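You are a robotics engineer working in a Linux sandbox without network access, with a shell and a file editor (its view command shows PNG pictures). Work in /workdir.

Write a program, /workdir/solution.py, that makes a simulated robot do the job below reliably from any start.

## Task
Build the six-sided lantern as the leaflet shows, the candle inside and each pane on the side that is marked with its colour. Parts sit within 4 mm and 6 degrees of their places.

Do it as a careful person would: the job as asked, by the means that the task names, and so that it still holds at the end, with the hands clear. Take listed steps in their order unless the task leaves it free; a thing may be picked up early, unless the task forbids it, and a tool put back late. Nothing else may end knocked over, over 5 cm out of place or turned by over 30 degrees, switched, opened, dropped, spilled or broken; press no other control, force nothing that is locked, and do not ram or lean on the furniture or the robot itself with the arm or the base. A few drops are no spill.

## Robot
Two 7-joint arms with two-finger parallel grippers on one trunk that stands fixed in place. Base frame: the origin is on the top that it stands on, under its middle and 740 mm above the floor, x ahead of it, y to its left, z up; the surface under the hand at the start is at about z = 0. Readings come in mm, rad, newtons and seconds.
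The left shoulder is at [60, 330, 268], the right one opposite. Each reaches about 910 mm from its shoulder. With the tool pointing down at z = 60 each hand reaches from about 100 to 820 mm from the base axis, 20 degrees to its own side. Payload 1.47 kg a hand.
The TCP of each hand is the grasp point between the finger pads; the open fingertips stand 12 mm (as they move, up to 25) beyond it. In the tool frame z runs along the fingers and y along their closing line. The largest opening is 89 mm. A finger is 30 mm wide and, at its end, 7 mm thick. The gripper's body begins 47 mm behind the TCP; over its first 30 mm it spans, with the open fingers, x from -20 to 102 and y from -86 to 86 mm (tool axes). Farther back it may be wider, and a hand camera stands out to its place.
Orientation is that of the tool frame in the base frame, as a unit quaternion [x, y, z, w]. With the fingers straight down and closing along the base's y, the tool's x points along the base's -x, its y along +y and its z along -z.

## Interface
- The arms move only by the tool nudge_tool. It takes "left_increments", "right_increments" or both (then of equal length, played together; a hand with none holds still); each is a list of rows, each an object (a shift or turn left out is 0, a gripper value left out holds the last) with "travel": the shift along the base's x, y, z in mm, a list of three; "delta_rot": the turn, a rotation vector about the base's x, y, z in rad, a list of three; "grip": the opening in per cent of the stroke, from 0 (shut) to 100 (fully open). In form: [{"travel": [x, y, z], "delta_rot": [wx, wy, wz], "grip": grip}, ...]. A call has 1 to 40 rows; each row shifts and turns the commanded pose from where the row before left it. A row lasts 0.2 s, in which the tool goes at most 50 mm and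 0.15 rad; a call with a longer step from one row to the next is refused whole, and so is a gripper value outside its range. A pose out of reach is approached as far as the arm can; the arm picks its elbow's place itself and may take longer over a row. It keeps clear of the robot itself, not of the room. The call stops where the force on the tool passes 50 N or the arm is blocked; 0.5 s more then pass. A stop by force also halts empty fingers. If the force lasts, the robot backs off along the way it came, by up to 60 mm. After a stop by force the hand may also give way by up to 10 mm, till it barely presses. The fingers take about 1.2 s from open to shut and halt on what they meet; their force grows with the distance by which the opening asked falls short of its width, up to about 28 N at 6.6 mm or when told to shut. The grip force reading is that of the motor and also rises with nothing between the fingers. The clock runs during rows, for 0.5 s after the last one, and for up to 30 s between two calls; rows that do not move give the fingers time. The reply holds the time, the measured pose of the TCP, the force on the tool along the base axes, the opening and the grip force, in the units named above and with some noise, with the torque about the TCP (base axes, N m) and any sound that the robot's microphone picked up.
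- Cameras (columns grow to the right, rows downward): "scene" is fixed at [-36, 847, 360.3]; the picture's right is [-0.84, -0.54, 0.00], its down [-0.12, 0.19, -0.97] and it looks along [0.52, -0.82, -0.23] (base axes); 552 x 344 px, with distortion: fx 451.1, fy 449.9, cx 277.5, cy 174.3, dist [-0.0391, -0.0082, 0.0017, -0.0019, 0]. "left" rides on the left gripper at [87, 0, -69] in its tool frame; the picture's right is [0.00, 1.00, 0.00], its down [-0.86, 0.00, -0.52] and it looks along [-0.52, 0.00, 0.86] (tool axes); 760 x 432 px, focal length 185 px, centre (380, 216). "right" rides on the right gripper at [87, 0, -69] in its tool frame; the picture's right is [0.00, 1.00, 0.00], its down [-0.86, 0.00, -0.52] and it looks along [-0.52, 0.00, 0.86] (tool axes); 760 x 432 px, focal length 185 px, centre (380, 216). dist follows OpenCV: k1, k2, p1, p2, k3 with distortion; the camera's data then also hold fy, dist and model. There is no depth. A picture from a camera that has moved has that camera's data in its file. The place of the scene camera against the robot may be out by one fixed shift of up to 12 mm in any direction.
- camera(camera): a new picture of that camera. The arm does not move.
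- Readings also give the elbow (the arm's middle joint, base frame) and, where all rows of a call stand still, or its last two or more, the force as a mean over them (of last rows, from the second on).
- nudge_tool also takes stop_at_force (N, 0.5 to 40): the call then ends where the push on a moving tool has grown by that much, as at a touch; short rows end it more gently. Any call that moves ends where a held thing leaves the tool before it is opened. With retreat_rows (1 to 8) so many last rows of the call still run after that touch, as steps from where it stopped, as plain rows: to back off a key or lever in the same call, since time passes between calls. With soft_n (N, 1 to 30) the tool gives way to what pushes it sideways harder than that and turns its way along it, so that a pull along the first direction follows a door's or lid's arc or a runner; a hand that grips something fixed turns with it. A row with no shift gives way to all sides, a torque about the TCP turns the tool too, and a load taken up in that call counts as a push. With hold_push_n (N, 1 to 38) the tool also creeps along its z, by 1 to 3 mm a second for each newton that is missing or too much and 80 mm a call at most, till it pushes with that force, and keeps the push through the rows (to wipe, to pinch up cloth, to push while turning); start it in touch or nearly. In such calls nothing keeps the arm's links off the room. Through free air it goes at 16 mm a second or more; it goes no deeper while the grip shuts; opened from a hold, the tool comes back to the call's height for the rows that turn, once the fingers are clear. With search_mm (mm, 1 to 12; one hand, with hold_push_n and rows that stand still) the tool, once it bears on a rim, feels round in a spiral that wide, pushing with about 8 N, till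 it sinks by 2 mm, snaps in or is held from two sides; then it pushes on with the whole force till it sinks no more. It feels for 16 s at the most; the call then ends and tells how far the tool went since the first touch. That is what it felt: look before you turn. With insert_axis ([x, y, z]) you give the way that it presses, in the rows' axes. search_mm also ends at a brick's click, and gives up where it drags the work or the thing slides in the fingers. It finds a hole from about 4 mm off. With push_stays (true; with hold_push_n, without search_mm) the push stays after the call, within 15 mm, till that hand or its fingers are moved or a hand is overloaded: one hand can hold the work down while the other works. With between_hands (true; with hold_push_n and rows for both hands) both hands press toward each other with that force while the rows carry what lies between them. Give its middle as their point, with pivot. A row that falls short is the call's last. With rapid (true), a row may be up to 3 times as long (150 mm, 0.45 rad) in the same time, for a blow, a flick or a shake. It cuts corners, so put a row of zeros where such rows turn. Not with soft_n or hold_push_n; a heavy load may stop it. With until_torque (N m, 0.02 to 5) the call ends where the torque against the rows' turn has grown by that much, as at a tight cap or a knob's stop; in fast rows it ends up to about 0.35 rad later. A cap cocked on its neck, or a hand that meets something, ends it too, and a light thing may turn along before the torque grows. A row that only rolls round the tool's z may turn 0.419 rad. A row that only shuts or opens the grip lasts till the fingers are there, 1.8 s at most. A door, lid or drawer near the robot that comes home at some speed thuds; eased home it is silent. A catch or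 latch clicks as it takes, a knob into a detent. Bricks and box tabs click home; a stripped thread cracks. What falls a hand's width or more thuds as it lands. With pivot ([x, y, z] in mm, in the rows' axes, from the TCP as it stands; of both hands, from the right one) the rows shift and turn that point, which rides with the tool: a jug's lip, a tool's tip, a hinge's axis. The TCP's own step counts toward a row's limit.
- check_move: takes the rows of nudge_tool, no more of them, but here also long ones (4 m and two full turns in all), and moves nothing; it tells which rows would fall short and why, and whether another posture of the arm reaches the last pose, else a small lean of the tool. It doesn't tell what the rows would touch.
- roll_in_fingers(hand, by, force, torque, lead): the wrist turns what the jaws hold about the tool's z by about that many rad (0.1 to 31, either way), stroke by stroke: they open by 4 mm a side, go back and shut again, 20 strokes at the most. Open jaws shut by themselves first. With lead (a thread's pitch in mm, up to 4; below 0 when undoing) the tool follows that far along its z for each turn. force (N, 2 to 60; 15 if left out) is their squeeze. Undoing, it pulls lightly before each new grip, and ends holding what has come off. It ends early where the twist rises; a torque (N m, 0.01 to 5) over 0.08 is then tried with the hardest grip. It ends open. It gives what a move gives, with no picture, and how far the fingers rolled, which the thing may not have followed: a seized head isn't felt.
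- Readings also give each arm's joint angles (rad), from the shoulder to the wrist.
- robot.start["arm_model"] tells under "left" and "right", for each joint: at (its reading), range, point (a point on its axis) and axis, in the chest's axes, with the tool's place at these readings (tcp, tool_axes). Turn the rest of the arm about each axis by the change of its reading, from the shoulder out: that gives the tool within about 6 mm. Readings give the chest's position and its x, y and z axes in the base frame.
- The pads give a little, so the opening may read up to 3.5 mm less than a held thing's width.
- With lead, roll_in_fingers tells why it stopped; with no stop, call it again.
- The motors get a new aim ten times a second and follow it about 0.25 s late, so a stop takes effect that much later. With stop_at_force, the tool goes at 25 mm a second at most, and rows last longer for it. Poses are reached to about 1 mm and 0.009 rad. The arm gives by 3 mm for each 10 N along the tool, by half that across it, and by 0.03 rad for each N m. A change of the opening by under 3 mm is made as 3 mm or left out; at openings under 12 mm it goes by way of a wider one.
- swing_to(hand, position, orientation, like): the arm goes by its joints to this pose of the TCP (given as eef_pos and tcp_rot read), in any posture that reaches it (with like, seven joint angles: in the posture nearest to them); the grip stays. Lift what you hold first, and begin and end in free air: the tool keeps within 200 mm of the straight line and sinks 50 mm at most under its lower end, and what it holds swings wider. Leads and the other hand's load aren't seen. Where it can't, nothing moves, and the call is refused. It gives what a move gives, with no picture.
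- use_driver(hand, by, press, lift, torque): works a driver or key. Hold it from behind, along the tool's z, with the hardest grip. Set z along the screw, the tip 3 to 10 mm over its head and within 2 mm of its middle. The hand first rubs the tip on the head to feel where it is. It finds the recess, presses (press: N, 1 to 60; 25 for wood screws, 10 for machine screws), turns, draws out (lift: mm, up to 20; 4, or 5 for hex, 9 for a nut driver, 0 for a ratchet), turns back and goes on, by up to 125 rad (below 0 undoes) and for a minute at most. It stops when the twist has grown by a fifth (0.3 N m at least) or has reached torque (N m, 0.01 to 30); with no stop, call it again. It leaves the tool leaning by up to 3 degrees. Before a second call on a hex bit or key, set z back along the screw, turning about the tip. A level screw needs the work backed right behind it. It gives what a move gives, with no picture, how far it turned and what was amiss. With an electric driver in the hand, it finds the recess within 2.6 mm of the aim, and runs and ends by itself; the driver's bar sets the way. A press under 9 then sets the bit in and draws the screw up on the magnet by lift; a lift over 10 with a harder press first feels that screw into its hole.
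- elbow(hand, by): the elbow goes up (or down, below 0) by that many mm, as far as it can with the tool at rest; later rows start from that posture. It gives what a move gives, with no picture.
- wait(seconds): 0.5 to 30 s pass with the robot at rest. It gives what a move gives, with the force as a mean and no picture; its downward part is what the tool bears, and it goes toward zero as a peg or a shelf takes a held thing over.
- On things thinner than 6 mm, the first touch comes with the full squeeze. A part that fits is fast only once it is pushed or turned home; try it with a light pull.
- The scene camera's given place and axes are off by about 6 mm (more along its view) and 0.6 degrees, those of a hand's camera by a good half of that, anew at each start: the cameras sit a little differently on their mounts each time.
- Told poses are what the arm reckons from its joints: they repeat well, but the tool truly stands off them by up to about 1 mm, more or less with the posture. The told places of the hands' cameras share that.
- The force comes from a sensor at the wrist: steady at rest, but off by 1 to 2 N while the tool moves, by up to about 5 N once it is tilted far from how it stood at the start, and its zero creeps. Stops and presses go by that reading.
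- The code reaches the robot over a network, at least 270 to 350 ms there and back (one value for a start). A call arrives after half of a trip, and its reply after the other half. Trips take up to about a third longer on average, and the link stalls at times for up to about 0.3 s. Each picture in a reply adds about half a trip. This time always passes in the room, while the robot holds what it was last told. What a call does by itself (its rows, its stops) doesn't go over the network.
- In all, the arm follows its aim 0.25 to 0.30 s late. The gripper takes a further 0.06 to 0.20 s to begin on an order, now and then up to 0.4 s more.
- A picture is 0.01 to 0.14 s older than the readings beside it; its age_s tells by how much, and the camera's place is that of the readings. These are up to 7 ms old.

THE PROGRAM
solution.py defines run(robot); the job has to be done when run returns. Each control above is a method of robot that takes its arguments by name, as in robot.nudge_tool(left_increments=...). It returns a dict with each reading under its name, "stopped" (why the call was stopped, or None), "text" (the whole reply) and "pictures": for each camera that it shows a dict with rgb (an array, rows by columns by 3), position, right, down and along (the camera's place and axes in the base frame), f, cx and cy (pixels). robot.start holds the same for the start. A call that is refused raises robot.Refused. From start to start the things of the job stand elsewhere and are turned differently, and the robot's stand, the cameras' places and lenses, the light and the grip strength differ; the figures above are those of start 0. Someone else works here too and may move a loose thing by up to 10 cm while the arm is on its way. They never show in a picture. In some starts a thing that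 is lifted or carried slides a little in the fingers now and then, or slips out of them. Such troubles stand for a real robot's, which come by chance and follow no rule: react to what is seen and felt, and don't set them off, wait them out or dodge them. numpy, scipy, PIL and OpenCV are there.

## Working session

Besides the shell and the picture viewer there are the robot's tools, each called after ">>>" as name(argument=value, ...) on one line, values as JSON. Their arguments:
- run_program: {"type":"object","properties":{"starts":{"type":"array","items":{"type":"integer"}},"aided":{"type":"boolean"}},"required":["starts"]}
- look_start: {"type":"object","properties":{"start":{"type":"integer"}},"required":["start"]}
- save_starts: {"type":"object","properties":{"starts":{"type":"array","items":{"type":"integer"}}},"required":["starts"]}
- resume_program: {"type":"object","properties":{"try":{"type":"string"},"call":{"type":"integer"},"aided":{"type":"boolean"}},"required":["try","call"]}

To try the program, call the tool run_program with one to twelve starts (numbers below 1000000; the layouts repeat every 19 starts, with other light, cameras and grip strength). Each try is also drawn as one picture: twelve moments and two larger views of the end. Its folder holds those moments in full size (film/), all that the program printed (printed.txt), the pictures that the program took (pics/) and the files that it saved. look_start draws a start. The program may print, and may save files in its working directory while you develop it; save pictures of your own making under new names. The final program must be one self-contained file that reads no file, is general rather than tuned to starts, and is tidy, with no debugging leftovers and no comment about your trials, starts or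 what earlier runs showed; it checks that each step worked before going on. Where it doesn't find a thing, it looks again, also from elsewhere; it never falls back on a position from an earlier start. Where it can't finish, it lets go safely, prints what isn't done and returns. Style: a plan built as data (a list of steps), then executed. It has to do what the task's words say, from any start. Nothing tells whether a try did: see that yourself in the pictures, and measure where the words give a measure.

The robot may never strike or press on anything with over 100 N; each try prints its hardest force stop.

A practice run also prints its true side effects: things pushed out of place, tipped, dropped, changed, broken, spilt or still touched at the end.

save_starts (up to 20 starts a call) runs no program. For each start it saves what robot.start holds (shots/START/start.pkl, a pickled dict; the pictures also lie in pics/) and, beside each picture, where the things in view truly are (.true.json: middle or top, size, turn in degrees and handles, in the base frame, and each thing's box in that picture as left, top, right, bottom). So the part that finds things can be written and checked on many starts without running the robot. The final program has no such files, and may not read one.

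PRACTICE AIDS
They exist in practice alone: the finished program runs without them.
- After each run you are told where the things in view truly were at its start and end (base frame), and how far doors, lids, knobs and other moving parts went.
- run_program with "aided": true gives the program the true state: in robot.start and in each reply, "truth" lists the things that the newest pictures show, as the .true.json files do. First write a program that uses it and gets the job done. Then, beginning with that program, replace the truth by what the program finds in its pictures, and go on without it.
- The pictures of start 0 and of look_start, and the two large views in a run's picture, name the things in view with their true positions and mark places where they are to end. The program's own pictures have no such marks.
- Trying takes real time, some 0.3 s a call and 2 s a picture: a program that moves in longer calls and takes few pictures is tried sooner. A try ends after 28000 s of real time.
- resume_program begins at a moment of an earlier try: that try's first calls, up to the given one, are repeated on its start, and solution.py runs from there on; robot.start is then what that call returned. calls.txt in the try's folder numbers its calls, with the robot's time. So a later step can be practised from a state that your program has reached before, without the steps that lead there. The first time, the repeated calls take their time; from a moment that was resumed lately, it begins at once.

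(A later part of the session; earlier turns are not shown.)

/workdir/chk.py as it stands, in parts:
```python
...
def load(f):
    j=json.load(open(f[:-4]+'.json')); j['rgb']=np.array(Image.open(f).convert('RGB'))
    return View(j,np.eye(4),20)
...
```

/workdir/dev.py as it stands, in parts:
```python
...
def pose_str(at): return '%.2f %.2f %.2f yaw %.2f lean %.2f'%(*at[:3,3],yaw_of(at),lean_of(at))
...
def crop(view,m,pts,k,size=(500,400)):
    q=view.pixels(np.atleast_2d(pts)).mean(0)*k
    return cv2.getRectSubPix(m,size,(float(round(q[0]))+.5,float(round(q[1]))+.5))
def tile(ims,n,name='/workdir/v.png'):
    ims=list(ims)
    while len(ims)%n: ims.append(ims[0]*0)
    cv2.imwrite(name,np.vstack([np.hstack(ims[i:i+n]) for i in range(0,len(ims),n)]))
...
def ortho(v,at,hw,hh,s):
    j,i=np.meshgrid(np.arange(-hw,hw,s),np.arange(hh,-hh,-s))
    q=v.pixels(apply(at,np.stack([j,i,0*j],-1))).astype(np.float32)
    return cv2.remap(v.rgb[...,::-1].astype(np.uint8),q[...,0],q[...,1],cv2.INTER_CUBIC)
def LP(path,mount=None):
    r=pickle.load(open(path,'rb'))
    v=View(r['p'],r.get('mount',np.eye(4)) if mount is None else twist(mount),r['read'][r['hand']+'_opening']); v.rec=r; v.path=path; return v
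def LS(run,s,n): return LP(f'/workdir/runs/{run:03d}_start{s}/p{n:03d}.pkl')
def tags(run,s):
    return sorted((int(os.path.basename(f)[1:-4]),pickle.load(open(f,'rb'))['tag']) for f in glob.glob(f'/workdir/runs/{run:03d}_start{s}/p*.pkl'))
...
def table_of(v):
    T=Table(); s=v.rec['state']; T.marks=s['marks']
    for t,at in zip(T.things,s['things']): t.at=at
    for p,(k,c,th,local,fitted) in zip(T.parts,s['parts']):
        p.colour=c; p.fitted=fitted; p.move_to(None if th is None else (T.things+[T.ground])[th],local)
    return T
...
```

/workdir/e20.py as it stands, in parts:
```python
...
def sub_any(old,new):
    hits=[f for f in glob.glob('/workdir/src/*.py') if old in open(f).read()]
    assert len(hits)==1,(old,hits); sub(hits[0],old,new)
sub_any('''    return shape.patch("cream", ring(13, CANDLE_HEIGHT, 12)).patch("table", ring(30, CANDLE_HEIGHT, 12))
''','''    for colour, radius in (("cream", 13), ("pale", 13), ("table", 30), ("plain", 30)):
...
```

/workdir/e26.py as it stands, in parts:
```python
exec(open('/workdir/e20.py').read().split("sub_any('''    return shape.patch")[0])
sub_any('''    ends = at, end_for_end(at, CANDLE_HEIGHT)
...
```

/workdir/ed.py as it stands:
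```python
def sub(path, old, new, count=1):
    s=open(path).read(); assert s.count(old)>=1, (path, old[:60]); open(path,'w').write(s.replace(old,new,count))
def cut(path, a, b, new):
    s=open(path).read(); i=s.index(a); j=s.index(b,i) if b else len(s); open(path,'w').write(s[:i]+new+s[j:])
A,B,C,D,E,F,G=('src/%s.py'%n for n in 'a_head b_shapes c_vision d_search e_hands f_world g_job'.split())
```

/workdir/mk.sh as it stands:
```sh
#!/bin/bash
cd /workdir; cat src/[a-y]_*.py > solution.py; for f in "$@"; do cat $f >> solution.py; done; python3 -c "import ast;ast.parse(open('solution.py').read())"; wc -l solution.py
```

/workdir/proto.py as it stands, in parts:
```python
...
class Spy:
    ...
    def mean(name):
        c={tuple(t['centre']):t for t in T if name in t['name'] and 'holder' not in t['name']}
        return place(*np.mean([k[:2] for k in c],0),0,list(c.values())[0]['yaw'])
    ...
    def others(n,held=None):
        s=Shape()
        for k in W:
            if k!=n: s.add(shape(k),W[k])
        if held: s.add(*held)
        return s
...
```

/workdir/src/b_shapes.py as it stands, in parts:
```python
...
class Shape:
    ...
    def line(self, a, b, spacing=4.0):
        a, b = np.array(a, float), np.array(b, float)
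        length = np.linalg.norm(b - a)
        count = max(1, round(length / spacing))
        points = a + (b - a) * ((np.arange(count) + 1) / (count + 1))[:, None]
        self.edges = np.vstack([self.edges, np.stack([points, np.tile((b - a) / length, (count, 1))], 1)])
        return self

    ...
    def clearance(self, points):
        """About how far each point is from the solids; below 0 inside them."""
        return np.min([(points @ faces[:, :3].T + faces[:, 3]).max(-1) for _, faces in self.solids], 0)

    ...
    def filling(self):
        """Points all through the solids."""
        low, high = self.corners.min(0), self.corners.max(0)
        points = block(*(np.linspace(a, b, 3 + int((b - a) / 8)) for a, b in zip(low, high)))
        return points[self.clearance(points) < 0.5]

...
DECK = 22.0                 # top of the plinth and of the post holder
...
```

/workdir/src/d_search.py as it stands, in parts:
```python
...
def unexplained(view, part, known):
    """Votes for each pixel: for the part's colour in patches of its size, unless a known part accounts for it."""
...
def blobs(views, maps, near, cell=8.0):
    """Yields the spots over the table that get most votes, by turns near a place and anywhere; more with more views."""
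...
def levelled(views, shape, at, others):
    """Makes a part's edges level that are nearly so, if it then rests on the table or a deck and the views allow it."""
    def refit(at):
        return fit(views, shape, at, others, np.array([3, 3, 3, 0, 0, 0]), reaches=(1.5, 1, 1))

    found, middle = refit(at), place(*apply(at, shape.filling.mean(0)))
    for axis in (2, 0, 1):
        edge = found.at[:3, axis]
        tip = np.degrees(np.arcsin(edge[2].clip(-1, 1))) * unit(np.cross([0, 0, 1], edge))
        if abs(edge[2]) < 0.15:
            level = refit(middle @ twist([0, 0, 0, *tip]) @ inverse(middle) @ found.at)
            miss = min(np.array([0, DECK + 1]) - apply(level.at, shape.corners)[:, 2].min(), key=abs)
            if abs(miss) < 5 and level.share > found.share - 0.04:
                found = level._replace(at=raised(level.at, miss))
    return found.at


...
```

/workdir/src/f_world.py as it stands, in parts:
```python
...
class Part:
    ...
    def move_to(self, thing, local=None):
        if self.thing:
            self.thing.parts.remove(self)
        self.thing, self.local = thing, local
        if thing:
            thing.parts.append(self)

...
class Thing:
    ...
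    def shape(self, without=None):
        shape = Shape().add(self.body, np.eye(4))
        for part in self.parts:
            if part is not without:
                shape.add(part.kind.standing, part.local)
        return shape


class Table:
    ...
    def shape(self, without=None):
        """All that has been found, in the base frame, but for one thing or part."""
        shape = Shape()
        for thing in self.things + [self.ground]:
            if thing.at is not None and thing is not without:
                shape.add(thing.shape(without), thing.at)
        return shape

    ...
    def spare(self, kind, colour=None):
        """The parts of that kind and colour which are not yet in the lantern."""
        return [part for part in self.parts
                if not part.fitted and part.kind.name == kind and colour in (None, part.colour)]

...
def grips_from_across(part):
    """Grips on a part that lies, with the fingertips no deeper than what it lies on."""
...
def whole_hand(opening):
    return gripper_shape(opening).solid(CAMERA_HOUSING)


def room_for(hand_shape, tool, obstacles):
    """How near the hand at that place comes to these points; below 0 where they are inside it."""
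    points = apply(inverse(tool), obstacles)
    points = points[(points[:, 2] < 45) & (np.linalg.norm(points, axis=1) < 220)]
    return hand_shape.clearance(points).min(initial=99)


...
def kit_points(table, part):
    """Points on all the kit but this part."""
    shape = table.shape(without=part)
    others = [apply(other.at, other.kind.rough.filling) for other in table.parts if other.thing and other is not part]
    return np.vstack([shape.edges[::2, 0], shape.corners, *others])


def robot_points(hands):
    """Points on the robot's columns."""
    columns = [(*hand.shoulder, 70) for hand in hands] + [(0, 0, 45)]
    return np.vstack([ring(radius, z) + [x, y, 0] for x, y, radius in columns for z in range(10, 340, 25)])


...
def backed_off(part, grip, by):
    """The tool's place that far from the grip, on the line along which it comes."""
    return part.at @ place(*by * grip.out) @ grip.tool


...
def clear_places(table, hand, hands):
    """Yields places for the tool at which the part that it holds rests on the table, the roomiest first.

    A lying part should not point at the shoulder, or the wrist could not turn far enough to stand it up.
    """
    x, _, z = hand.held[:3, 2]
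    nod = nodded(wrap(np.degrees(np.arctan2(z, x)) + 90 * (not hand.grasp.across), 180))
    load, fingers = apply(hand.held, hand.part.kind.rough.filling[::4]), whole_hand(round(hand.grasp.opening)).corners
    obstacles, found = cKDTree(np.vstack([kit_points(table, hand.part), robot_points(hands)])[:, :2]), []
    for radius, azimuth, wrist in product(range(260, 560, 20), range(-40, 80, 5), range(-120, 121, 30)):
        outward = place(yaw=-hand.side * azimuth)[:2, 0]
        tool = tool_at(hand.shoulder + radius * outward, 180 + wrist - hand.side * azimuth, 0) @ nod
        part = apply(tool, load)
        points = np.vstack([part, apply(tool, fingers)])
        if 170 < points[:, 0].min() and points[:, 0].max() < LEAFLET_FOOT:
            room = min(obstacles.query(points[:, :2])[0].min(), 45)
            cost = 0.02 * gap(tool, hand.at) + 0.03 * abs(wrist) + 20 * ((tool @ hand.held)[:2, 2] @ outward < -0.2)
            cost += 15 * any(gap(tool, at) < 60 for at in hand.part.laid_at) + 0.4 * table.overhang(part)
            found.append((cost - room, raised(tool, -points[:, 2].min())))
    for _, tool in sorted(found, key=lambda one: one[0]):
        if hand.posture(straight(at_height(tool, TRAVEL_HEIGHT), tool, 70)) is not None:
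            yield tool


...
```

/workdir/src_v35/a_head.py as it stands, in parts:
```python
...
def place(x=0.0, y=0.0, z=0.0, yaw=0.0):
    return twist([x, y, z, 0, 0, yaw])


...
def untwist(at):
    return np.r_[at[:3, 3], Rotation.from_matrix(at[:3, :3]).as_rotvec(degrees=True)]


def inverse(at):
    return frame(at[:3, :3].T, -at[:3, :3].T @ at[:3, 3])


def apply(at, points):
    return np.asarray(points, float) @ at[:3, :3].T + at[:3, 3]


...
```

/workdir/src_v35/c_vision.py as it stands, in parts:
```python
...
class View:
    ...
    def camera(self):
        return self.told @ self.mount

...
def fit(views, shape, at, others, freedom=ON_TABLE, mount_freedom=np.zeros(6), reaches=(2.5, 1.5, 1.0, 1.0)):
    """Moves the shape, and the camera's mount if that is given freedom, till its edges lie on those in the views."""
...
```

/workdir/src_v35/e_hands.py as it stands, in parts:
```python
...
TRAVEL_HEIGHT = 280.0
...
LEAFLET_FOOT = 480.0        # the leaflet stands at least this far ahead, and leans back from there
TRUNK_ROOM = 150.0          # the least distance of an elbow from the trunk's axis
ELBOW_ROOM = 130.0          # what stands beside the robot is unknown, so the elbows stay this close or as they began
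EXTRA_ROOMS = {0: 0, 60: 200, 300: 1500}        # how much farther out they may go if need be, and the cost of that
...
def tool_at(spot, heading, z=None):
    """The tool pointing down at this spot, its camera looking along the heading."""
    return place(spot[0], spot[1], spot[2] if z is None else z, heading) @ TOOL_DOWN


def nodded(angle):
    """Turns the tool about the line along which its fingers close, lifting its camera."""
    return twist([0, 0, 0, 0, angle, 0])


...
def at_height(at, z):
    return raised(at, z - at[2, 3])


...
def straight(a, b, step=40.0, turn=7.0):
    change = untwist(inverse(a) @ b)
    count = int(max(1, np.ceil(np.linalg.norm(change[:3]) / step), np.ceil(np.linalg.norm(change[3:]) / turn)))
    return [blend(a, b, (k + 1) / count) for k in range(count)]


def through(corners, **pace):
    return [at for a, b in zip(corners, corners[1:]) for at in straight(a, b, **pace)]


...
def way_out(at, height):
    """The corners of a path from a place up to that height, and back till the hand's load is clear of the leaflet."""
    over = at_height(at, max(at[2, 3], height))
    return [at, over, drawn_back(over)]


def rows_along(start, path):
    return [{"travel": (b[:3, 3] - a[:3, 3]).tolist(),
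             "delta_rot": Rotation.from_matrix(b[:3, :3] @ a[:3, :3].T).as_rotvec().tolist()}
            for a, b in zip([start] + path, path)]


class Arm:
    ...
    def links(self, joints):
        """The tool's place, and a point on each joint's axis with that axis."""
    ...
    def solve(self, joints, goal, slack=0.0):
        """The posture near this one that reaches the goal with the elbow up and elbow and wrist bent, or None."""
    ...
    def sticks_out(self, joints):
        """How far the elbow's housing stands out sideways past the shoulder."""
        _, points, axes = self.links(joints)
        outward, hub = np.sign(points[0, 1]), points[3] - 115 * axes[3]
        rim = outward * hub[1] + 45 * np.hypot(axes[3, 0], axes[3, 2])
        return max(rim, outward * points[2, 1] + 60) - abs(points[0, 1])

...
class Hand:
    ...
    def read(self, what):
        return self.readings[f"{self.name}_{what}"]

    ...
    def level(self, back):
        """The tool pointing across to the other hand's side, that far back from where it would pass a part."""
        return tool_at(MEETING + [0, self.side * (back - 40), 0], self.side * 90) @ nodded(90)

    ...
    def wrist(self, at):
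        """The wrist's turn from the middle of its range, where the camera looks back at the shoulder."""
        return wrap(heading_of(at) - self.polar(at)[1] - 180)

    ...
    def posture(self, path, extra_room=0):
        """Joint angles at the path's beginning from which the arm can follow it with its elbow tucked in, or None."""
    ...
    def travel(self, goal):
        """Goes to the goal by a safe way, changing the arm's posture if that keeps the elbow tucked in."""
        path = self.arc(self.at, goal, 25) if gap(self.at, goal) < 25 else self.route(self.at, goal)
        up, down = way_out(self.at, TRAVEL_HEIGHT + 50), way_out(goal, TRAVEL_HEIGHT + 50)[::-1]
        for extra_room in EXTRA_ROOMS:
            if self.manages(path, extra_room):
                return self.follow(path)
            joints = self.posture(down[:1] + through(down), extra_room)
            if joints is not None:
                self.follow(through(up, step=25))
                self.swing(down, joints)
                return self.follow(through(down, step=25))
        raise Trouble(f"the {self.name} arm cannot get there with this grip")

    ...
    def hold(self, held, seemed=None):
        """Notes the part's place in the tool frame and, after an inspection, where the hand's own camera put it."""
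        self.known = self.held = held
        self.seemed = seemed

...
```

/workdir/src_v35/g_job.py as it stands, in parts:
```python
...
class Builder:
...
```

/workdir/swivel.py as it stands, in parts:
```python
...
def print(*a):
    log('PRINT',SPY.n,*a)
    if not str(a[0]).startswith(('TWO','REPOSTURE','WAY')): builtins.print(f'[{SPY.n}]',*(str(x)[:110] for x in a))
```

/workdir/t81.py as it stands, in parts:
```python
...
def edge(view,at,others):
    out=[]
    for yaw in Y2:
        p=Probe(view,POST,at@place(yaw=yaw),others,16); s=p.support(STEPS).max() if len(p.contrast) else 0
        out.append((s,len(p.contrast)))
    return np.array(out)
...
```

View /workdir/runs/065_start1009/film.png

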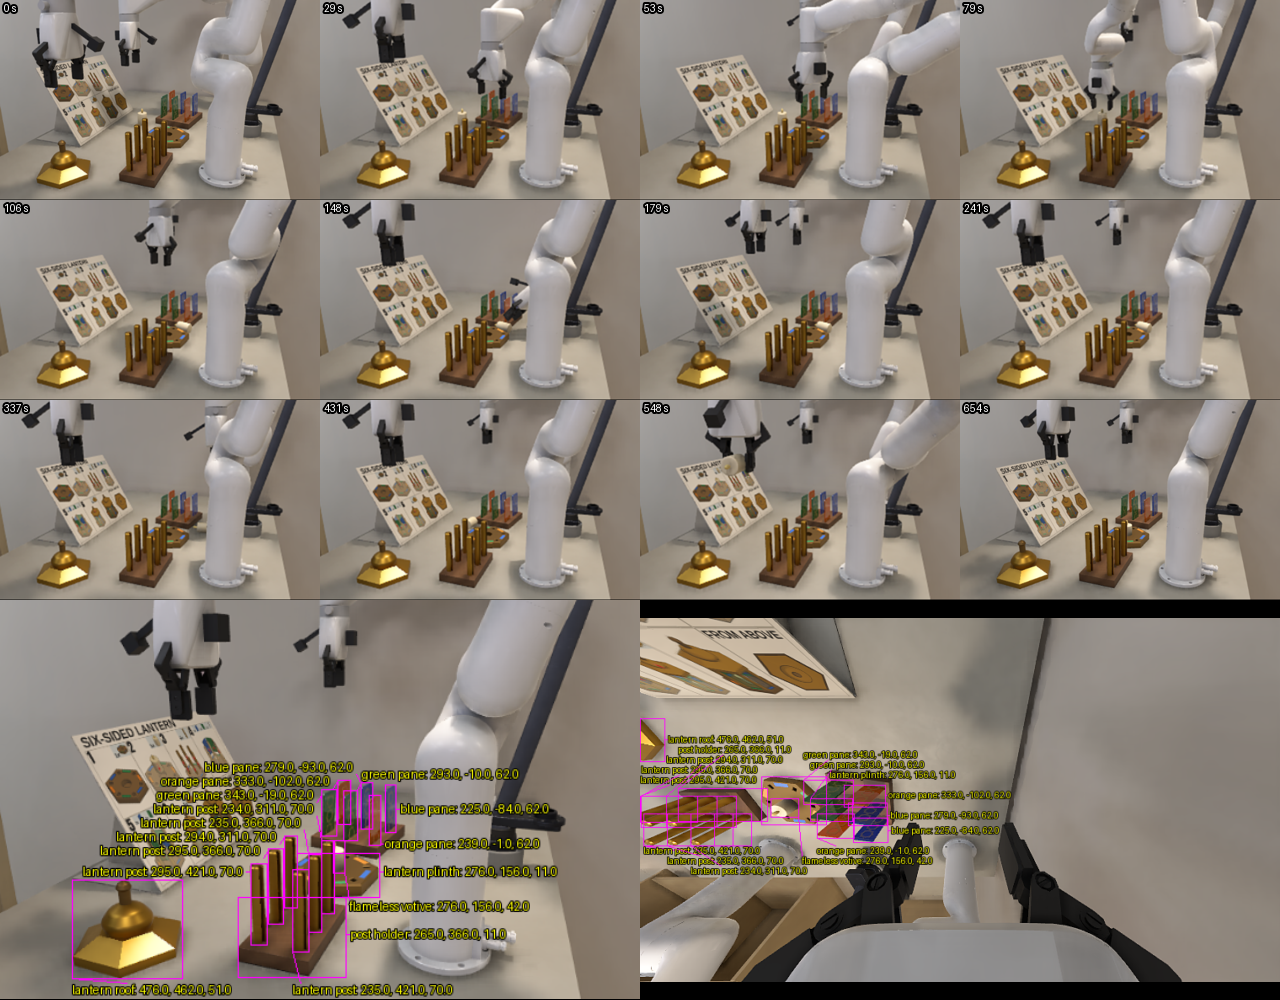

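```bash
cd /workdir && grep -n -A14 '^\[132 ' runs/065_start1009/log.txt | cut -c1-220; grep -n -B2 -A12 '^\[258 ' runs/065_start1000/log.txt | cut -c1-220; ls runs/065_start1009/film
```

```text
64:[132 337s] CANDLE right turn 65 lean 90 r 382 wrist -73 -73 cost 300
65-[134 342s]   stray True s0.80 n76 [169.  48.  19.] err [-0.1  0.3 -0.1] lean 90.0/90 yaw 96/-84
66-[136 344s]   stray True s0.88 n76 [169.  48.  19.] err [ 0.1  0.2 -0.1] lean 90.0/90 yaw 96/-84
67-[140 354s]   close True opening 37.1 miss [-0.2 -0.2  2.2  0.1  0.1  0.2] force [0.4, 0.7, 2.2]
68-PRINT 144 stopped swing<travel<pass_over<fetch stopped (right hand): the arm was blocked (forearm on something outsid [213.9, 20.1, 304.3]
69-PRINT 144 LEANT swing<travel<pass_over<fetch
70-PRINT 144 candle: the right arm did not get there (stopped (right hand): the arm was blocked (forearm on something outside); the commanded pose is now the measured one)
71-PRINT 146 REPOSTURE right travel<lay_down<free_hands<look_for
72-[157 399s] search candle {'near': False} None None
73-[157 399s]   locate candle [-1.   0.6  2.5 -1.3 -0.2  0. ] s0.22 n227
74-[157 399s] NOT SITTING
75-[165 412s] search candle {'near': False} None None
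76-[165 412s]   locate candle [-1.   0.6  2.5 -1.3 -0.2  0. ] s0.22 n227
77-[165 412s] NOT SITTING
78-PRINT 165 FOUND ('table', '[376.  71.  21.] err [-0.3  0.2  2.1] lean 86.0/90 yaw -6/-10') 
171-PRINT 255 NO WAY shoves
172-PRINT 258 WAY move right cost 662 lean 35
173:[258 642s] CANDLE right turn 93 lean 70 r 159 wrist -66 -66 cost 662.0
174-[260 646s]   stray True s0.68 n68 [ 160. -260.   27.] err [4.4 3.5 7.7] lean 87.6/90 yaw 61/-119
175-[262 648s]   stray True s0.66 n68 [ 160. -261.   26.] err [4.3 3.2 7.1] lean 86.9/90 yaw 61/-119
176-[266 658s]   close True opening 37.6 miss [ 0.8  0.5 -5.6 -0.2  0.2  0.4] force [0.1, 0.6, 0.8]
177-   REFUSED swing_to swing<travel<lay_down<free_hands<look_for it found no way there; nothing moved {'position': array([ 243.95, -146.25,  330.  ]), 'like': array([ 0.71, -0.72, -0.16,  2.38,  0.23,  1.55, -1.78])}
178-   REFUSED swing_to swing<travel<lay_down<free_hands<look_for it found no way there; nothing moved {'position': array([ 258.09, -132.11,  330.  ]), 'like': array([ 0.72, -0.65, -0.16,  2.34,  0.25,  1.52, -1.78])}
179-PRINT 271 stopped follow<travel<lay_down<free_hands<look_for stopped in row 17 (right hand): the force on the tool passed its limit [332.2, -258.8, 143.0]
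180-PRINT 272 stopped follow<travel<lay_down<free_hands<look_for stopped in row 3 (right hand): the force on the tool passed its limit  [339.0, -256.2, 142.1]
181-PRINT 274 REPOSTURE right travel<lay_down<free_hands<look_for
182-PRINT 275 stopped follow<travel<lay_down<free_hands<look_for stopped in row 12 (right hand): the force on the tool passed its limit [315.3, -156.4, 141.4]
183-[285 707s] search candle {'near': False} None None
184-[285 707s]   locate candle [ 0.   0.   2.1 -0.2 -0.   0. ] s0.00 n236
185-[285 707s] NOT SITTING
00_0s.png
01_29s.png
02_53s.png
03_79s.png
04_106s.png
05_148s.png
06_179s.png
07_241s.png
08_337s.png
09_431s.png
10_548s.png
11_654s.png
```

```bash
cd /workdir && export OMP_NUM_THREADS=1 && grep -l "class.*Fake\|arm_model" t*.py replay.py | head; cat replay.py | head -40; ls shots | head -30
```

```text
t13.py
t3.py
# helpers: rebuild table + mounts from a plain run's pictures
exec(open('/workdir/dev.py').read())
from PIL import Image
def pic(run,s,n):
    f=[f for f in glob.glob(f'/workdir/runs/{run:03d}_start{s}/pics/{int(n):03d}_*.png') if 'scene' not in f][0]
    j=json.load(open(f[:-4]+'.json')); j['rgb']=np.array(Image.open(f).convert('RGB')); return j,('left' if 'left' in f else 'right')
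def numbers(run,s): return sorted(int(os.path.basename(f)[:3]) for f in glob.glob(f'/workdir/runs/{run:03d}_start{s}/pics/*.png') if 'scene' not in f and not os.path.basename(f).startswith('000'))
def rebuild(run,s):
    N=numbers(run,s)[:12]; P=[pic(run,s,n) for n in N]; V=[View(p,np.eye(4),88.8) for p,_ in P]
    T=Table(); T.plinth.at=at_height(T.search(V[:4],T.plinth,calibrated=False).at,0); M={}
    for k in (4,8):
        S=[]
        for v in V[k:k+4]:
            f=T.search([v],T.plinth,near=True,calibrated=False)
            if f: T.plinth.at=at_height(f.at,0); S.append((v,f.at))
        f=fit_mount(S,T.plinth.body); T.plinth.at=f.at; M[P[k][1]]=S[0][0].mount
    for v,(_,h) in zip(V,P): v.mount=M[h]
    for t in T.things:
        if t.at is None: t.at=T.search(V,t).at
    T.read_colours(V)
    for v in V: T.read_grooves(v)
    def get(n,opening):
        p,h=pic(run,s,n); return View(p,M[h],opening)
    return T,get,V
0
1
10
11
12
13
14
15
16
17
18
2
3
4
5
6
7
8
9
```

```bash
cd /workdir && export OMP_NUM_THREADS=1 && cat > t109.py <<'EOF'
exec(open('dev.py').read())
class R:
    start=pickle.load(open('shots/0/start.pkl','rb'))
    class Refused(Exception): pass
def builder(v,s):
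    R.start=pickle.load(open(f'shots/{s%19}/start.pkl','rb'))
    B=Builder(R); B.readings.update(v.rec['read']); B.table=table_of(v); return B
if __name__=='__main__':
    v=LS(65,1009,136); B=builder(v,1009); h=B.hands[1]; J=np.array(h.read('joint angles'))
    print('room',h.elbow_room,J,pose_str(h.at),h.arm.sticks_out(J))
    for z in (280,330): J=h.arm.solve(J,at_height(h.at,z),1); print(z,J,h.arm.sticks_out(J))
    down=way_out(h.level(130),330)[::-1]
    for er in EXTRA_ROOMS:
        K=h.posture(down[:1]+through(down),er)
        if K is not None: break
    print(er,K)
    for u in np.linspace(0,1,11):
        q=J+(K-J)*u; t,p,a=h.arm.links(q); print('%.1f'%u,t[:3,3].round(),'out %.0f'%h.arm.sticks_out(q),p[2:].round().tolist())
    print(LS(65,1009,153).rec['read']['right_joint angles'])
EOF
python3 t109.py; grep -n "wall" -i *.py | head -5; ls runs/065_start1009/p1[45]*
```

```text
room 130.0 [ 0.47 -0.02  0.9   2.55  0.03  0.6   1.25] 137.20 45.60 77.60 yaw 5.84 lean 0.16 63.03216093317269
280 [ 0.52 -0.44  0.71  2.21  0.3   1.29  1.  ] 122.8776714327617
330 [ 0.52 -0.45  0.68  2.07  0.28  1.43  1.01] 122.21483295714472
0 [ 0.2  -0.16 -0.21  2.5   1.54  1.55 -2.34]
0.0 [137.  46. 330.] out 122 [[-50.0, -392.0, 532.0], [-34.0, -345.0, 550.0], [103.0, -23.0, 577.0], [103.0, -23.0, 577.0], [137.0, 45.0, 480.0]]
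0.1 [154.  37. 318.] out 115 [[-45.0, -385.0, 536.0], [-23.0, -341.0, 554.0], [153.0, -37.0, 565.0], [153.0, -37.0, 565.0], [180.0, 30.0, 465.0]]
0.2 [171.  30. 310.] out 112 [[-40.0, -378.0, 539.0], [-13.0, -337.0, 557.0], [200.0, -58.0, 550.0], [200.0, -58.0, 550.0], [219.0, 11.0, 450.0]]
0.3 [189.  26. 306.] out 116 [[-34.0, -372.0, 542.0], [-2.0, -334.0, 559.0], [242.0, -83.0, 534.0], [242.0, -83.0, 534.0], [255.0, -11.0, 435.0]]
0.4 [210.  21. 306.] out 120 [[-28.0, -366.0, 545.0], [9.0, -333.0, 561.0], [279.0, -113.0, 515.0], [279.0, -113.0, 515.0], [288.0, -35.0, 420.0]]
0.5 [235.  16. 309.] out 123 [[-22.0, -360.0, 548.0], [19.0, -332.0, 563.0], [310.0, -147.0, 495.0], [310.0, -147.0, 495.0], [319.0, -63.0, 405.0]]
0.6 [265.   8. 313.] out 125 [[-16.0, -355.0, 550.0], [29.0, -332.0, 564.0], [334.0, -183.0, 473.0], [334.0, -183.0, 473.0], [346.0, -92.0, 391.0]]
0.7 [300.  -5. 319.] out 127 [[-9.0, -351.0, 552.0], [39.0, -333.0, 565.0], [352.0, -221.0, 451.0], [352.0, -221.0, 451.0], [370.0, -125.0, 376.0]]
0.8 [339. -25. 324.] out 127 [[-1.0, -346.0, 554.0], [48.0, -335.0, 565.0], [363.0, -260.0, 428.0], [363.0, -260.0, 428.0], [391.0, -161.0, 361.0]]
0.9 [380. -53. 328.] out 126 [[6.0, -342.0, 556.0], [57.0, -337.0, 566.0], [367.0, -299.0, 405.0], [367.0, -299.0, 405.0], [408.0, -199.0, 346.0]]
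1.0 [420. -90. 330.] out 127 [[14.0, -339.0, 557.0], [65.0, -340.0, 565.0], [365.0, -337.0, 383.0], [365.0, -337.0, 383.0], [420.0, -240.0, 330.0]]
[0.0, -0.37, 0.0, 2.115, 0.0, 1.396, 0.002]
e2.py:94:        wall = block([max(at[0, 3] + reach, LEAFLET_FOOT)], at[1, 3] + np.arange(-150, 151, 20), range(0, 260, 20))
e2.py:95:        points.append(wall + np.outer(wall[:, 2], [0.5, 0, 0]))
sol_v30.py:1173:        """From where to where along y the kit stands; beyond that the table may end, or there may be a wall."""
sol_v30.py:1393:    wall = block([foot], y + np.arange(-150, 151, 20), range(0, 260, 20))
sol_v30.py:1394:    return wall + np.outer(wall[:, 2], [0.5, 0, 0])
runs/065_start1009/p153.pkl
runs/065_start1009/p155.pkl
runs/065_start1009/p157.pkl
runs/065_start1009/p159.pkl
```

```bash
cd /workdir && export OMP_NUM_THREADS=1 && cat > t110.py <<'EOF'
exec(open('dev.py').read())
tg=tags(65,1009); ims=[]
for n,t in tg[:4]+[x for x in tg if 150<x[0]<166]:
    v=LS(65,1009,n)
    if v.rec['hand']=='right' and v.tool[1,3]<-100:
        m=ortho(v,place(300,-400,0),300,200,0.8)
        for y in range(-560,-300,20): cv2.line(m,(0,int((-200-y)/0.8)),(30,int((-200-y)/0.8)),(0,0,255)); cv2.putText(m,str(y),(32,int((-200-y)/0.8)+4),0,0.4,(0,0,255))
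        ims.append(m)
tile(ims[:2],2)
EOF
python3 t110.py; grep -h "blocked\|LEANT" runs/0[3-6]*/printed.txt | cut -c1-170 | sort | uniq -c | sort -rn | head -20
```

```text
      1 [817] stopped shift<feel<close_on<close_in<take stopped in row 19 (right hand): the arm was blocked; the commanded pos [373.2, -569.2, 21.3]
      1 [817] LEANT shift<feel<close_on<close_in<take
      1 [610] stopped follow<travel<lay_down<free_hands<look_for stopped in row 21 (right hand): the arm was blocked; the commanded pos [336.0, -490.5, 105.4]
      1 [610] LEANT follow<travel<lay_down<free_hands<look_for
      1 [144] stopped swing<travel<pass_over<fetch stopped (right hand): the arm was blocked (forearm on something outsid [213.9, 20.1, 304.3]
      1 [144] candle: the right arm did not get there (stopped (right hand): the arm was blocked (forearm on something outside); the commanded pose is now the measured one)
      1 [144] LEANT swing<travel<pass_over<fetch
```

View /workdir/v.png

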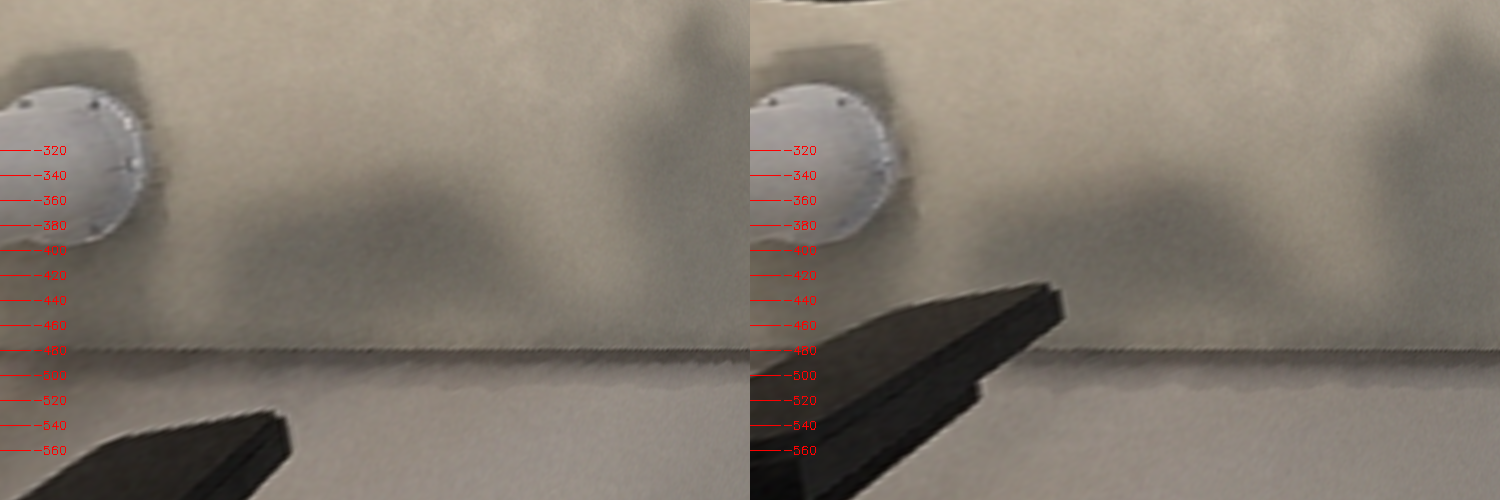

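```bash
cd /workdir && cat > exp_blk.py <<'EOF'

def run(robot):
    np.set_printoptions(precision=2,suppress=True,linewidth=200)
    r=robot.start
    print(r['right_eef_pos'],r['right_joint angles'],r['right_elbow'],r['left_eef_pos'],r['left_elbow'])
    print(r['text'][:700])
    robot.camera(camera='scene'); robot.camera(camera='left')
    Q=Rotation.from_matrix(tool_at([0,0,0],120)[:3,:3]@nodded(50)[:3,:3]).as_quat().tolist()
    try:
        robot.swing_to(hand='left',position=[420,200,500],orientation=Rotation.from_matrix(tool_at([0,0,0],50)[:3,:3]@nodded(70)[:3,:3]).as_quat().tolist())
        robot.camera(camera='left')
        robot.swing_to(hand='left',position=[480,100,500],orientation=Rotation.from_matrix(tool_at([0,0,0],50)[:3,:3]@nodded(110)[:3,:3]).as_quat().tolist())
        robot.camera(camera='left')
    except robot.Refused as e: print(e)
EOF
./mk.sh exp_blk.py
```

```text
2044 solution.py
```

>>> resume_program(try="065_start1009", call=144, aided=true)

```text
start 1009: the program ran to its end; ended at 372 s after 5 calls; force stops 0; side effects: hex candle is still touched; picture: runs/066_start1009/film.png
truly, at the start (base frame, mm): lantern plinth middle [276.0, 156.0, 11.0], turned 23.0 degrees; lantern post middle [235.0, 421.0, 70.0], turned -90.0 degrees; lantern post middle [235.0, 366.0, 70.0], turned -90.0 degrees; lantern post middle [234.0, 311.0, 70.0], turned -90.0 degrees; lantern post middle [295.0, 421.0, 70.0], turned -90.0 degrees; lantern post middle [295.0, 366.0, 70.0], turned -90.0 degrees; lantern post middle [294.0, 311.0, 70.0], turned -90.0 degrees; orange pane middle [238.0, -1.0, 62.0], turned -100.0 degrees; green pane middle [293.0, -10.0, 62.0], turned -100.0 degrees; blue pane middle [224.0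, -84.0, 62.0], turned -100.0 degrees; orange pane middle [333.0, -102.0, 62.0], turned -100.0 degrees; green pane middle [343.0, -19.0, 62.0], turned -100.0 degrees; blue pane middle [279.0, -93.0, 62.0], turned -100.0 degrees; flameless votive middle [419.0, 41.0, 34.0], turned 80.0 degrees; lantern roof middle [476.0, 462.0, 51.0], turned 178.0 degrees; leaflet middle [629.0, 100.0, 133.0], turned -90.0 degrees
truly, at the end (base frame, mm): lantern plinth middle [276.0, 156.0, 11.0], turned 23.0 degrees; lantern post middle [235.0, 421.0, 70.0], turned -90.0 degrees; lantern post middle [235.0, 366.0, 70.0], turned -90.0 degrees; lantern post middle [234.0, 311.0, 70.0], turned -90.0 degrees; lantern post middle [295.0, 421.0, 70.0], turned -90.0 degrees; lantern post middle [295.0, 366.0, 70.0], turned -90.0 degrees; lantern post middle [294.0, 311.0, 70.0], turned -90.0 degrees; orange pane middle [239.0, -1.0, 62.0], turned -100.0 degrees; green pane middle [293.0, -10.0, 62.0], turned -100.0 degrees; blue pane middle [225.0, -84.0, 62.0], turned -100.0 degrees; orange pane middle [333.0, -102.0, 62.0], turned -100.0 degrees; green pane middle [343.0, -19.0, 62.0], turned -100.0 degrees; blue pane middle [279.0, -93.0, 62.0], turned -100.0 degrees; flameless votive middle [228.0, 47.0, 318.0], turned -57.0 degrees; lantern roof middle [476.0, 462.0, 51.0], turned 178.0 degrees; pane holder middle [284.0, -51.0, 12.0], turned -100.0 degrees
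[213.9, 20.1, 303.9] [0.443, -0.96, 0.62, 2.665, 0.803, 0.806, -0.524] [-148.1, -394.9, 471.2] [420.2, 451.7, 330.5] [15.9, 316.1, 562.0]
time_s: 366.1
left_eef_pos: [420.2, 451.7, 330.5]
left_tcp_rot: [0.985, 0.173, -0.001, 0.0]
left_ft_force: [0.0, 0.4, -0.2]
left_moment: [-0.06, 0.0, 0.0]
left_opening: 62.3
left_gripper_force: 0.1
left_joint angles: [-0.316, -0.332, -0.009, 2.082, -0.002, 1.395, 0.024]
left_elbow: [15.9, 316.1, 562.0]
right_eef_pos: [213.9, 20.1, 303.9]
right_tcp_rot: [0.813, 0.497, 0.259, -0.156]
right_ft_force: [-0.6, 2.9, 2.2]
right_moment: [-0.57, 0.02, -0.16]
right_opening: 37.1
right_gripper_force: 28.2
right_joint angles: [0.443, -0.96, 0.62, 2.665, 0.803, 0.806, -0.524]
right_elbow: [-148.1, -394.9, 471.2]
the right forearm leant on something, up to 30 N
chest position: [-0.0, 0.1, 268.0]
chest axes
it found no way there; nothing moved
```

```bash
cd /workdir && cat > exp_blk.py <<'EOF'

def run(robot):
    np.set_printoptions(precision=2,suppress=True,linewidth=200)
    r=robot.start
    print(r['right_eef_pos'],r['right_tcp_rot'],r['right_joint angles'],r['right_elbow'])
    print([k for k in r])
EOF
./mk.sh exp_blk.py; cat > t111.py <<'EOF'
exec(open('t109.py').read().split("if __name__")[0])
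v=LS(65,1009,136); B=builder(v,1009); h=B.hands[1]
q=np.array([0.443, -0.96, 0.62, 2.665, 0.803, 0.806, -0.524]); t,p,a=h.arm.links(q); print(t[:3,3].round(),'out %.0f'%h.arm.sticks_out(q),p[2:].round().tolist())
EOF
python3 t111.py
```

```text
2036 solution.py
[214.  20. 304.] out 169 [[-157.0, -433.0, 436.0], [-148.0, -395.0, 471.0], [90.0, -136.0, 468.0], [90.0, -136.0, 468.0], [174.0, -56.0, 426.0]]
```

>>> resume_program(try="065_start1009", call=143, aided=true)

```text
start 1009: the program ran to its end; ended at 362 s after 0 calls; force stops 0; side effects: hex candle is still touched; picture: runs/067_start1009/film.png
truly, at the start (base frame, mm): lantern plinth middle [276.0, 156.0, 11.0], turned 23.0 degrees; lantern post middle [235.0, 421.0, 70.0], turned -90.0 degrees; lantern post middle [235.0, 366.0, 70.0], turned -90.0 degrees; lantern post middle [234.0, 311.0, 70.0], turned -90.0 degrees; lantern post middle [295.0, 421.0, 70.0], turned -90.0 degrees; lantern post middle [295.0, 366.0, 70.0], turned -90.0 degrees; lantern post middle [294.0, 311.0, 70.0], turned -90.0 degrees; orange pane middle [238.0, -1.0, 62.0], turned -100.0 degrees; green pane middle [293.0, -10.0, 62.0], turned -100.0 degrees; blue pane middle [224.0, -84.0, 62.0], turned -100.0 degrees; orange pane middle [333.0, -102.0, 62.0], turned -100.0 degrees; green pane middle [343.0, -19.0, 62.0], turned -100.0 degrees; blue pane middle [279.0, -93.0, 62.0], turned -100.0 degrees; flameless votive middle [419.0, 41.0, 34.0], turned 80.0 degrees; lantern roof middle [476.0, 462.0, 51.0], turned 178.0 degrees; leaflet middle [629.0, 100.0, 133.0], turned -90.0 degrees
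truly, at the end (base frame, mm): lantern plinth middle [276.0, 156.0, 11.0], turned 23.0 degrees; lantern post middle [235.0, 421.0, 70.0], turned -90.0 degrees; lantern post middle [235.0, 366.0, 70.0], turned -90.0 degrees; lantern post middle [234.0, 311.0, 70.0], turned -90.0 degrees; lantern post middle [295.0, 421.0, 70.0], turned -90.0 degrees; lantern post middle [295.0, 366.0, 70.0], turned -90.0 degrees; lantern post middle [294.0, 311.0, 70.0], turned -90.0 degrees; orange pane middle [239.0, -1.0, 62.0], turned -100.0 degrees; green pane middle [293.0, -10.0, 62.0], turned -100.0 degrees; blue pane middle [225.0, -84.0, 62.0], turned -100.0 degrees; orange pane middle [333.0, -102.0, 62.0], turned -100.0 degrees; green pane middle [343.0, -19.0, 62.0], turned -100.0 degrees; blue pane middle [279.0, -93.0, 62.0], turned -100.0 degrees; flameless votive middle [170.0, 49.0, 323.0], turned -84.0 degrees; lantern roof middle [476.0, 462.0, 51.0], turned 178.0 degrees; pane holder middle [284.0, -51.0, 12.0], turned -100.0 degrees
[136.6, 45.7, 329.3] [0.999, 0.051, 0.001, -0.001] [0.555, -0.433, 0.654, 2.073, 0.262, 1.422, 1.025] [-29.1, -348.1, 550.9]
['stopped', 'text', 'time_s', 'left_eef_pos', 'left_tcp_rot', 'left_ft_force', 'left_mean force', 'left_moment', 'left_opening', 'left_gripper_force', 'left_joint angles', 'left_elbow', 'right_eef_pos', 'right_tcp_rot', 'right_ft_force', 'right_mean force', 'right_moment', 'right_opening', 'right_gripper_force', 'right_joint angles', 'right_elbow', "right joints allow a turn about the tool's z of", 'chest position', 'chest axes', 'truth', 'pictures', 'arm_model']
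```

```bash
cd /workdir && export OMP_NUM_THREADS=1 && (nohup python3 t39.py > t39_before.out 2>&1 &); sleep 3; cat > e27.py <<'EOF'
exec(open('/workdir/e20.py').read().split("sub_any('''    return shape.patch")[0])
sub_any('''def rows_along(start, path):''','''def way_into_the_open(at):
    """The corners of a path to where a swing needs no detour round the trunk, on which the elbow would go far out."""
    *corners, last = way_out(at, TRAVEL_HEIGHT + 50)
    return corners + [place(max(0.0, OPEN_FROM - last[0, 3])) @ last]


def rows_along(start, path):''')
sub_any('''TRUNK_ROOM = 150.0 ''','''OPEN_FROM = 280.0           # this far ahead a hand can turn any way without meeting the trunk
TRUNK_ROOM = 150.0 ''')
sub_any('''up, down = way_out(self.at, TRAVEL_HEIGHT + 50), way_out(goal, TRAVEL_HEIGHT + 50)[::-1]''','''up, down = way_into_the_open(self.at), way_into_the_open(goal)[::-1]''')
sub_any('''    load, fingers = apply(hand.held, hand.part.kind.rough.filling[::4]), whole_hand(round(hand.grasp.opening)).corners
    obstacles, found = cKDTree(np.vstack([kit_points(table, hand.part), robot_points(hands)])[:, :2]), []
''','''    load, hand_shape = apply(hand.held, hand.part.kind.rough.filling[::4]), whole_hand(round(hand.grasp.opening))
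    obstacles, solids = np.vstack([kit_points(table, hand.part), robot_points(hands)]), table.shape(without=hand.part)
    from_above, found = cKDTree(obstacles[:, :2]), []
''')
sub_any('''apply(tool, fingers)])''','''apply(tool, hand_shape.corners)])''')
sub_any('''room = min(obstacles.query(points''','''room = min(from_above.query(points''')
sub_any('''        if hand.posture(straight(at_height(tool, TRAVEL_HEIGHT), tool, 70)) is not None:
''','''        room = min(room_for(hand_shape, tool, obstacles), solids.clearance(apply(tool, load)).min())
        if room > 6 and hand.posture(straight(at_height(tool, TRAVEL_HEIGHT), tool, 70)) is not None:
''')
sub_any('''    """Makes a part's edges level that are nearly so, if it then rests on the table or a deck and the views allow it."""
    def refit(at):
        return fit(views, shape, at, others, np.array([3, 3, 3, 0, 0, 0]), reaches=(1.5, 1, 1))

    found, middle = refit(at), place(*apply(at, shape.filling.mean(0)))
''','''    """Makes a part's edges level that are nearly so, if it then rests on the table or a deck and the views allow it.

    A part that is near no other thing can only rest on the table.
    """
    def refit(at):
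        return fit(views, shape, at, others, np.array([3, 3, 3, 0, 0, 0]), reaches=(1.5, 1, 1))

    found, middle = refit(at), place(*apply(at, shape.filling.mean(0)))
    alone = others.clearance(apply(at, shape.filling)).min() > 10
''')
sub_any('''        if abs(edge[2]) < 0.15:
''','''        if abs(edge[2]) < (0.25 if alone else 0.15):
''')
sub_any('''            miss = min(np.array([0, DECK + 1]) - apply(level.at, shape.corners)[:, 2].min(), key=abs)
            if abs(miss) < 5 and level.share > found.share - 0.04:
''','''            miss = min(np.array([0, (DECK + 1) * (not alone)]) - apply(level.at, shape.corners)[:, 2].min(), key=abs)
            if alone or abs(miss) < 5 and level.share > found.share - 0.04:
''')
EOF
python3 e27.py; cat > t112.py <<'EOF'
exec(open('t109.py').read().split("if __name__")[0])
import time
v=LS(65,1000,262); B=builder(v,1000); h=B.hands[1]; T=B.table; part=T.spare('candle')[0]
g=min(grips_from_across(part),key=lambda g:np.linalg.norm(untwist(inverse(v.tool)@backed_off(part,g,50))))
print(pose_str(v.tool),pose_str(backed_off(part,g,50)),g.cost)
h.part=part; h.grasp=g; h.hold(inverse(g.tool)); part.move_to(None); t0=time.time()
for at in islice(clear_places(T,h,B.hands),0,100,10): print(pose_str(at),'%.0f'%room_for(whole_hand(round(g.opening)),at,kit_points(T,part)),h.wrist(at).round(),'%.1f'%(time.time()-t0))
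EOF
python3 t112.py
```

```text
167.41 -228.65 80.95 yaw -17.70 lean 37.12 169.63 -230.11 80.43 yaw -17.71 lean 36.98 662.0
262.96 104.93 31.35 yaw 155.00 lean 20.00 17 90.0 1.1
304.42 -419.03 31.35 yaw 70.00 lean 20.00 45 90.0 2.0
342.01 -432.71 31.35 yaw 70.00 lean 20.00 54 90.0 2.0
311.24 -397.39 31.35 yaw 45.00 lean 20.00 48 60.0 2.5
355.54 -382.19 31.35 yaw 110.00 lean 20.00 26 120.0 3.2
331.99 -456.89 31.35 yaw 65.00 lean 20.00 68 90.0 3.7
285.27 -460.10 31.35 yaw 90.00 lean 20.00 79 120.0 4.1
358.96 -356.25 31.35 yaw 115.00 lean 20.00 6 120.0 4.3
379.60 -446.39 31.35 yaw -110.00 lean 20.00 66 -90.0 4.6
368.24 -473.79 31.35 yaw 95.00 lean 20.00 95 120.0 4.9
```

```bash
cd /workdir && export OMP_NUM_THREADS=1 && for i in $(seq 190); do pgrep -f t39.py >/dev/null || break; sleep 3; done; cat t39_before.out
```

```text
(no output)
```

```bash
cd /workdir && export OMP_NUM_THREADS=1 && python3 -c "
import pickle;print(len(pickle.load(open('set23.pkl','rb'))),len(pickle.load(open('strayset.pkl','rb'))))"; for i in $(seq 185); do pgrep -f t39.py >/dev/null || break; sleep 3; done; cat t39_before.out
```

```text
52 38
1 w1.25 023_start0/p081.pkl pane [365.0, -273.0, 26.0] 90 err 1.8 dt 0.0 dy 29.8 16s
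5 w1.08 023_start0/p212.pkl candle [198.0, -30.0, 19.0] 90 err 3.4 dt 5.4 dy 0.0 17s
6 w1.31 023_start0/p247.pkl roof [499.0, 142.0, 65.0] 12 err 5.8 dt 0.7 dy 0.0 17s
12 w1.01 023_start3/p076.pkl pane [309.0, -242.0, 50.0] 90 err 2.4 dt 0.0 dy 18.4 14s
31 023_start6/p240.pkl roof [649.0, 302.0, 51.0] 0 NONE
37 023_start7/p210.pkl candle [156.0, -337.0, 19.0] 90 NONE
43 w1.09 023_start8/p205.pkl candle [302.0, 15.0, 23.0] 91 err 5.3 dt 3.0 dy 0.0 17s
51 w1.35 023_start9/p254.pkl roof [455.0, 137.0, 66.0] 12 err 6.0 dt 0.1 dy 0.0 15s
58 w1.00 024_start4/p191.pkl post [240.0, 70.0, 9.0] 90 err 3.3 dt 5.2 dy 0.0 16s
62 w0.95 024_start7/p426.pkl pane [391.0, -253.0, 67.0] 31 err 15.3 dt 2.4 dy 0.5 14s
63 w1.11 024_start7/p450.pkl pane [388.0, -255.0, 68.0] 27 err 5.4 dt 1.2 dy 1.1 13s
64 w1.06 024_start7/p474.pkl pane [384.0, -256.0, 68.0] 26 err 10.1 dt 1.2 dy 0.3 14s
65 w1.01 024_start7/p498.pkl pane [378.0, -260.0, 68.0] 26 err 5.6 dt 1.5 dy 0.4 15s
66 w0.93 024_start7/p522.pkl pane [372.0, -263.0, 68.0] 27 err 5.9 dt 0.4 dy 0.6 15s
67 w1.01 024_start7/p546.pkl pane [365.0, -266.0, 68.0] 27 err 5.5 dt 0.0 dy 0.2 14s
85 w0.82 025_start8/p087.pkl post [92.0, -7.0, 9.0] 90 err 5.5 dt 4.8 dy 0.0 14s
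[0.82 0.93 0.94 0.95 0.95 0.97 0.97 1.   1.01 1.01 1.01 1.01]
90 bad 16 median [2.03 0.   0.05 1.18]
```

```bash
cd /workdir && export OMP_NUM_THREADS=1 && (nohup sh -c 'python3 t39.py > t39_after.out 2>&1; python3 t103.py > t103.out 2>&1' >/dev/null 2>&1 &); sleep 570; cat t39_after.out
```

```text
(no output)
```

```bash
cd /workdir && sleep 400; cat t39_after.out; echo; cat t103.out
```

```text
1 w1.25 023_start0/p081.pkl pane [365.0, -273.0, 26.0] 90 err 1.8 dt 0.0 dy 29.8 12s
6 w1.31 023_start0/p247.pkl roof [499.0, 142.0, 65.0] 12 err 5.8 dt 0.7 dy 0.0 15s
12 w1.01 023_start3/p076.pkl pane [309.0, -242.0, 50.0] 90 err 2.4 dt 0.0 dy 18.4 12s
31 023_start6/p240.pkl roof [649.0, 302.0, 51.0] 0 NONE
37 023_start7/p210.pkl candle [156.0, -337.0, 19.0] 90 NONE
43 w1.09 023_start8/p205.pkl candle [302.0, 15.0, 23.0] 91 err 5.3 dt 3.0 dy 0.0 15s
51 w1.35 023_start9/p254.pkl roof [455.0, 137.0, 66.0] 12 err 6.0 dt 0.1 dy 0.0 14s
62 w0.95 024_start7/p426.pkl pane [391.0, -253.0, 67.0] 31 err 15.3 dt 2.4 dy 0.5 14s
63 w1.11 024_start7/p450.pkl pane [388.0, -255.0, 68.0] 27 err 5.4 dt 1.2 dy 1.1 15s
64 w1.06 024_start7/p474.pkl pane [384.0, -256.0, 68.0] 26 err 10.1 dt 1.2 dy 0.3 17s
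65 w1.01 024_start7/p498.pkl pane [378.0, -260.0, 68.0] 26 err 5.6 dt 1.5 dy 0.4 16s
66 w0.93 024_start7/p522.pkl pane [372.0, -263.0, 68.0] 27 err 5.9 dt 0.4 dy 0.6 13s
67 w1.01 024_start7/p546.pkl pane [365.0, -266.0, 68.0] 27 err 5.5 dt 0.0 dy 0.2 13s
[0.88 0.93 0.94 0.95 0.95 0.96 0.97 0.97 1.01 1.01 1.01 1.01]
90 bad 13 median [1.93 0.   0.05 1.18]
```

```bash
cd /workdir && export OMP_NUM_THREADS=1; for i in $(seq 100); do pgrep -f t103.py >/dev/null || break; sleep 3; done; cat t103.out; cat > t113.py <<'EOF'
exec(open('dev.py').read())
S=pickle.load(open('set23.pkl','rb')); F,fs,i,t=S[37]; V=[LP(f) for f in F]; T=table_of(LP(fs)); part=T.parts[i]; part.move_to(None); part.left_at=V[0].tool
c=np.array(t['centre']); known=[o for o in T.parts if o.thing]; maps=[unexplained(v,part,known) for v in V]; print(len(V),[v.tool[:3,3].round().tolist() for v in V])
print([tuple(s.astype(int).tolist()) for s in blobs(V,maps,part.left_at)])
ims=[]
for v,m in zip(V,maps):
    ims+=[crop(v,cv2.resize(v.rgb[...,::-1],None,fx=2,fy=2,interpolation=cv2.INTER_CUBIC),c,2,(200,200)),crop(v,cv2.resize(cv2.cvtColor(np.uint8(np.clip(128+100*m,0,255)),cv2.COLOR_GRAY2BGR),None,fx=2,fy=2),c,2,(200,200))]
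tile(ims,6)
EOF
python3 t113.py
```

```text
38 064_start1008/p046.pkl [162.0, 107.0, 41.0] k7 err 3.9 tilt 83 16s
41 bad 1 late 1 [1.27 0.  ]
7 [[412.0, -41.0, 280.0], [365.0, -35.0, 280.0], [366.0, -80.0, 280.0], [458.0, -259.0, 330.0], [449.0, 181.0, 330.0], [420.0, 449.0, 330.0], [449.0, -49.0, 331.0]]
[(576, -64, 28), (144, -352, 4), (320, -8, 4), (168, -328, 36), (296, -120, 4), (192, -304, 68), (568, 24, 36), (144, -392, 4), (312, -80, 28), (40, 208, 100)]
```

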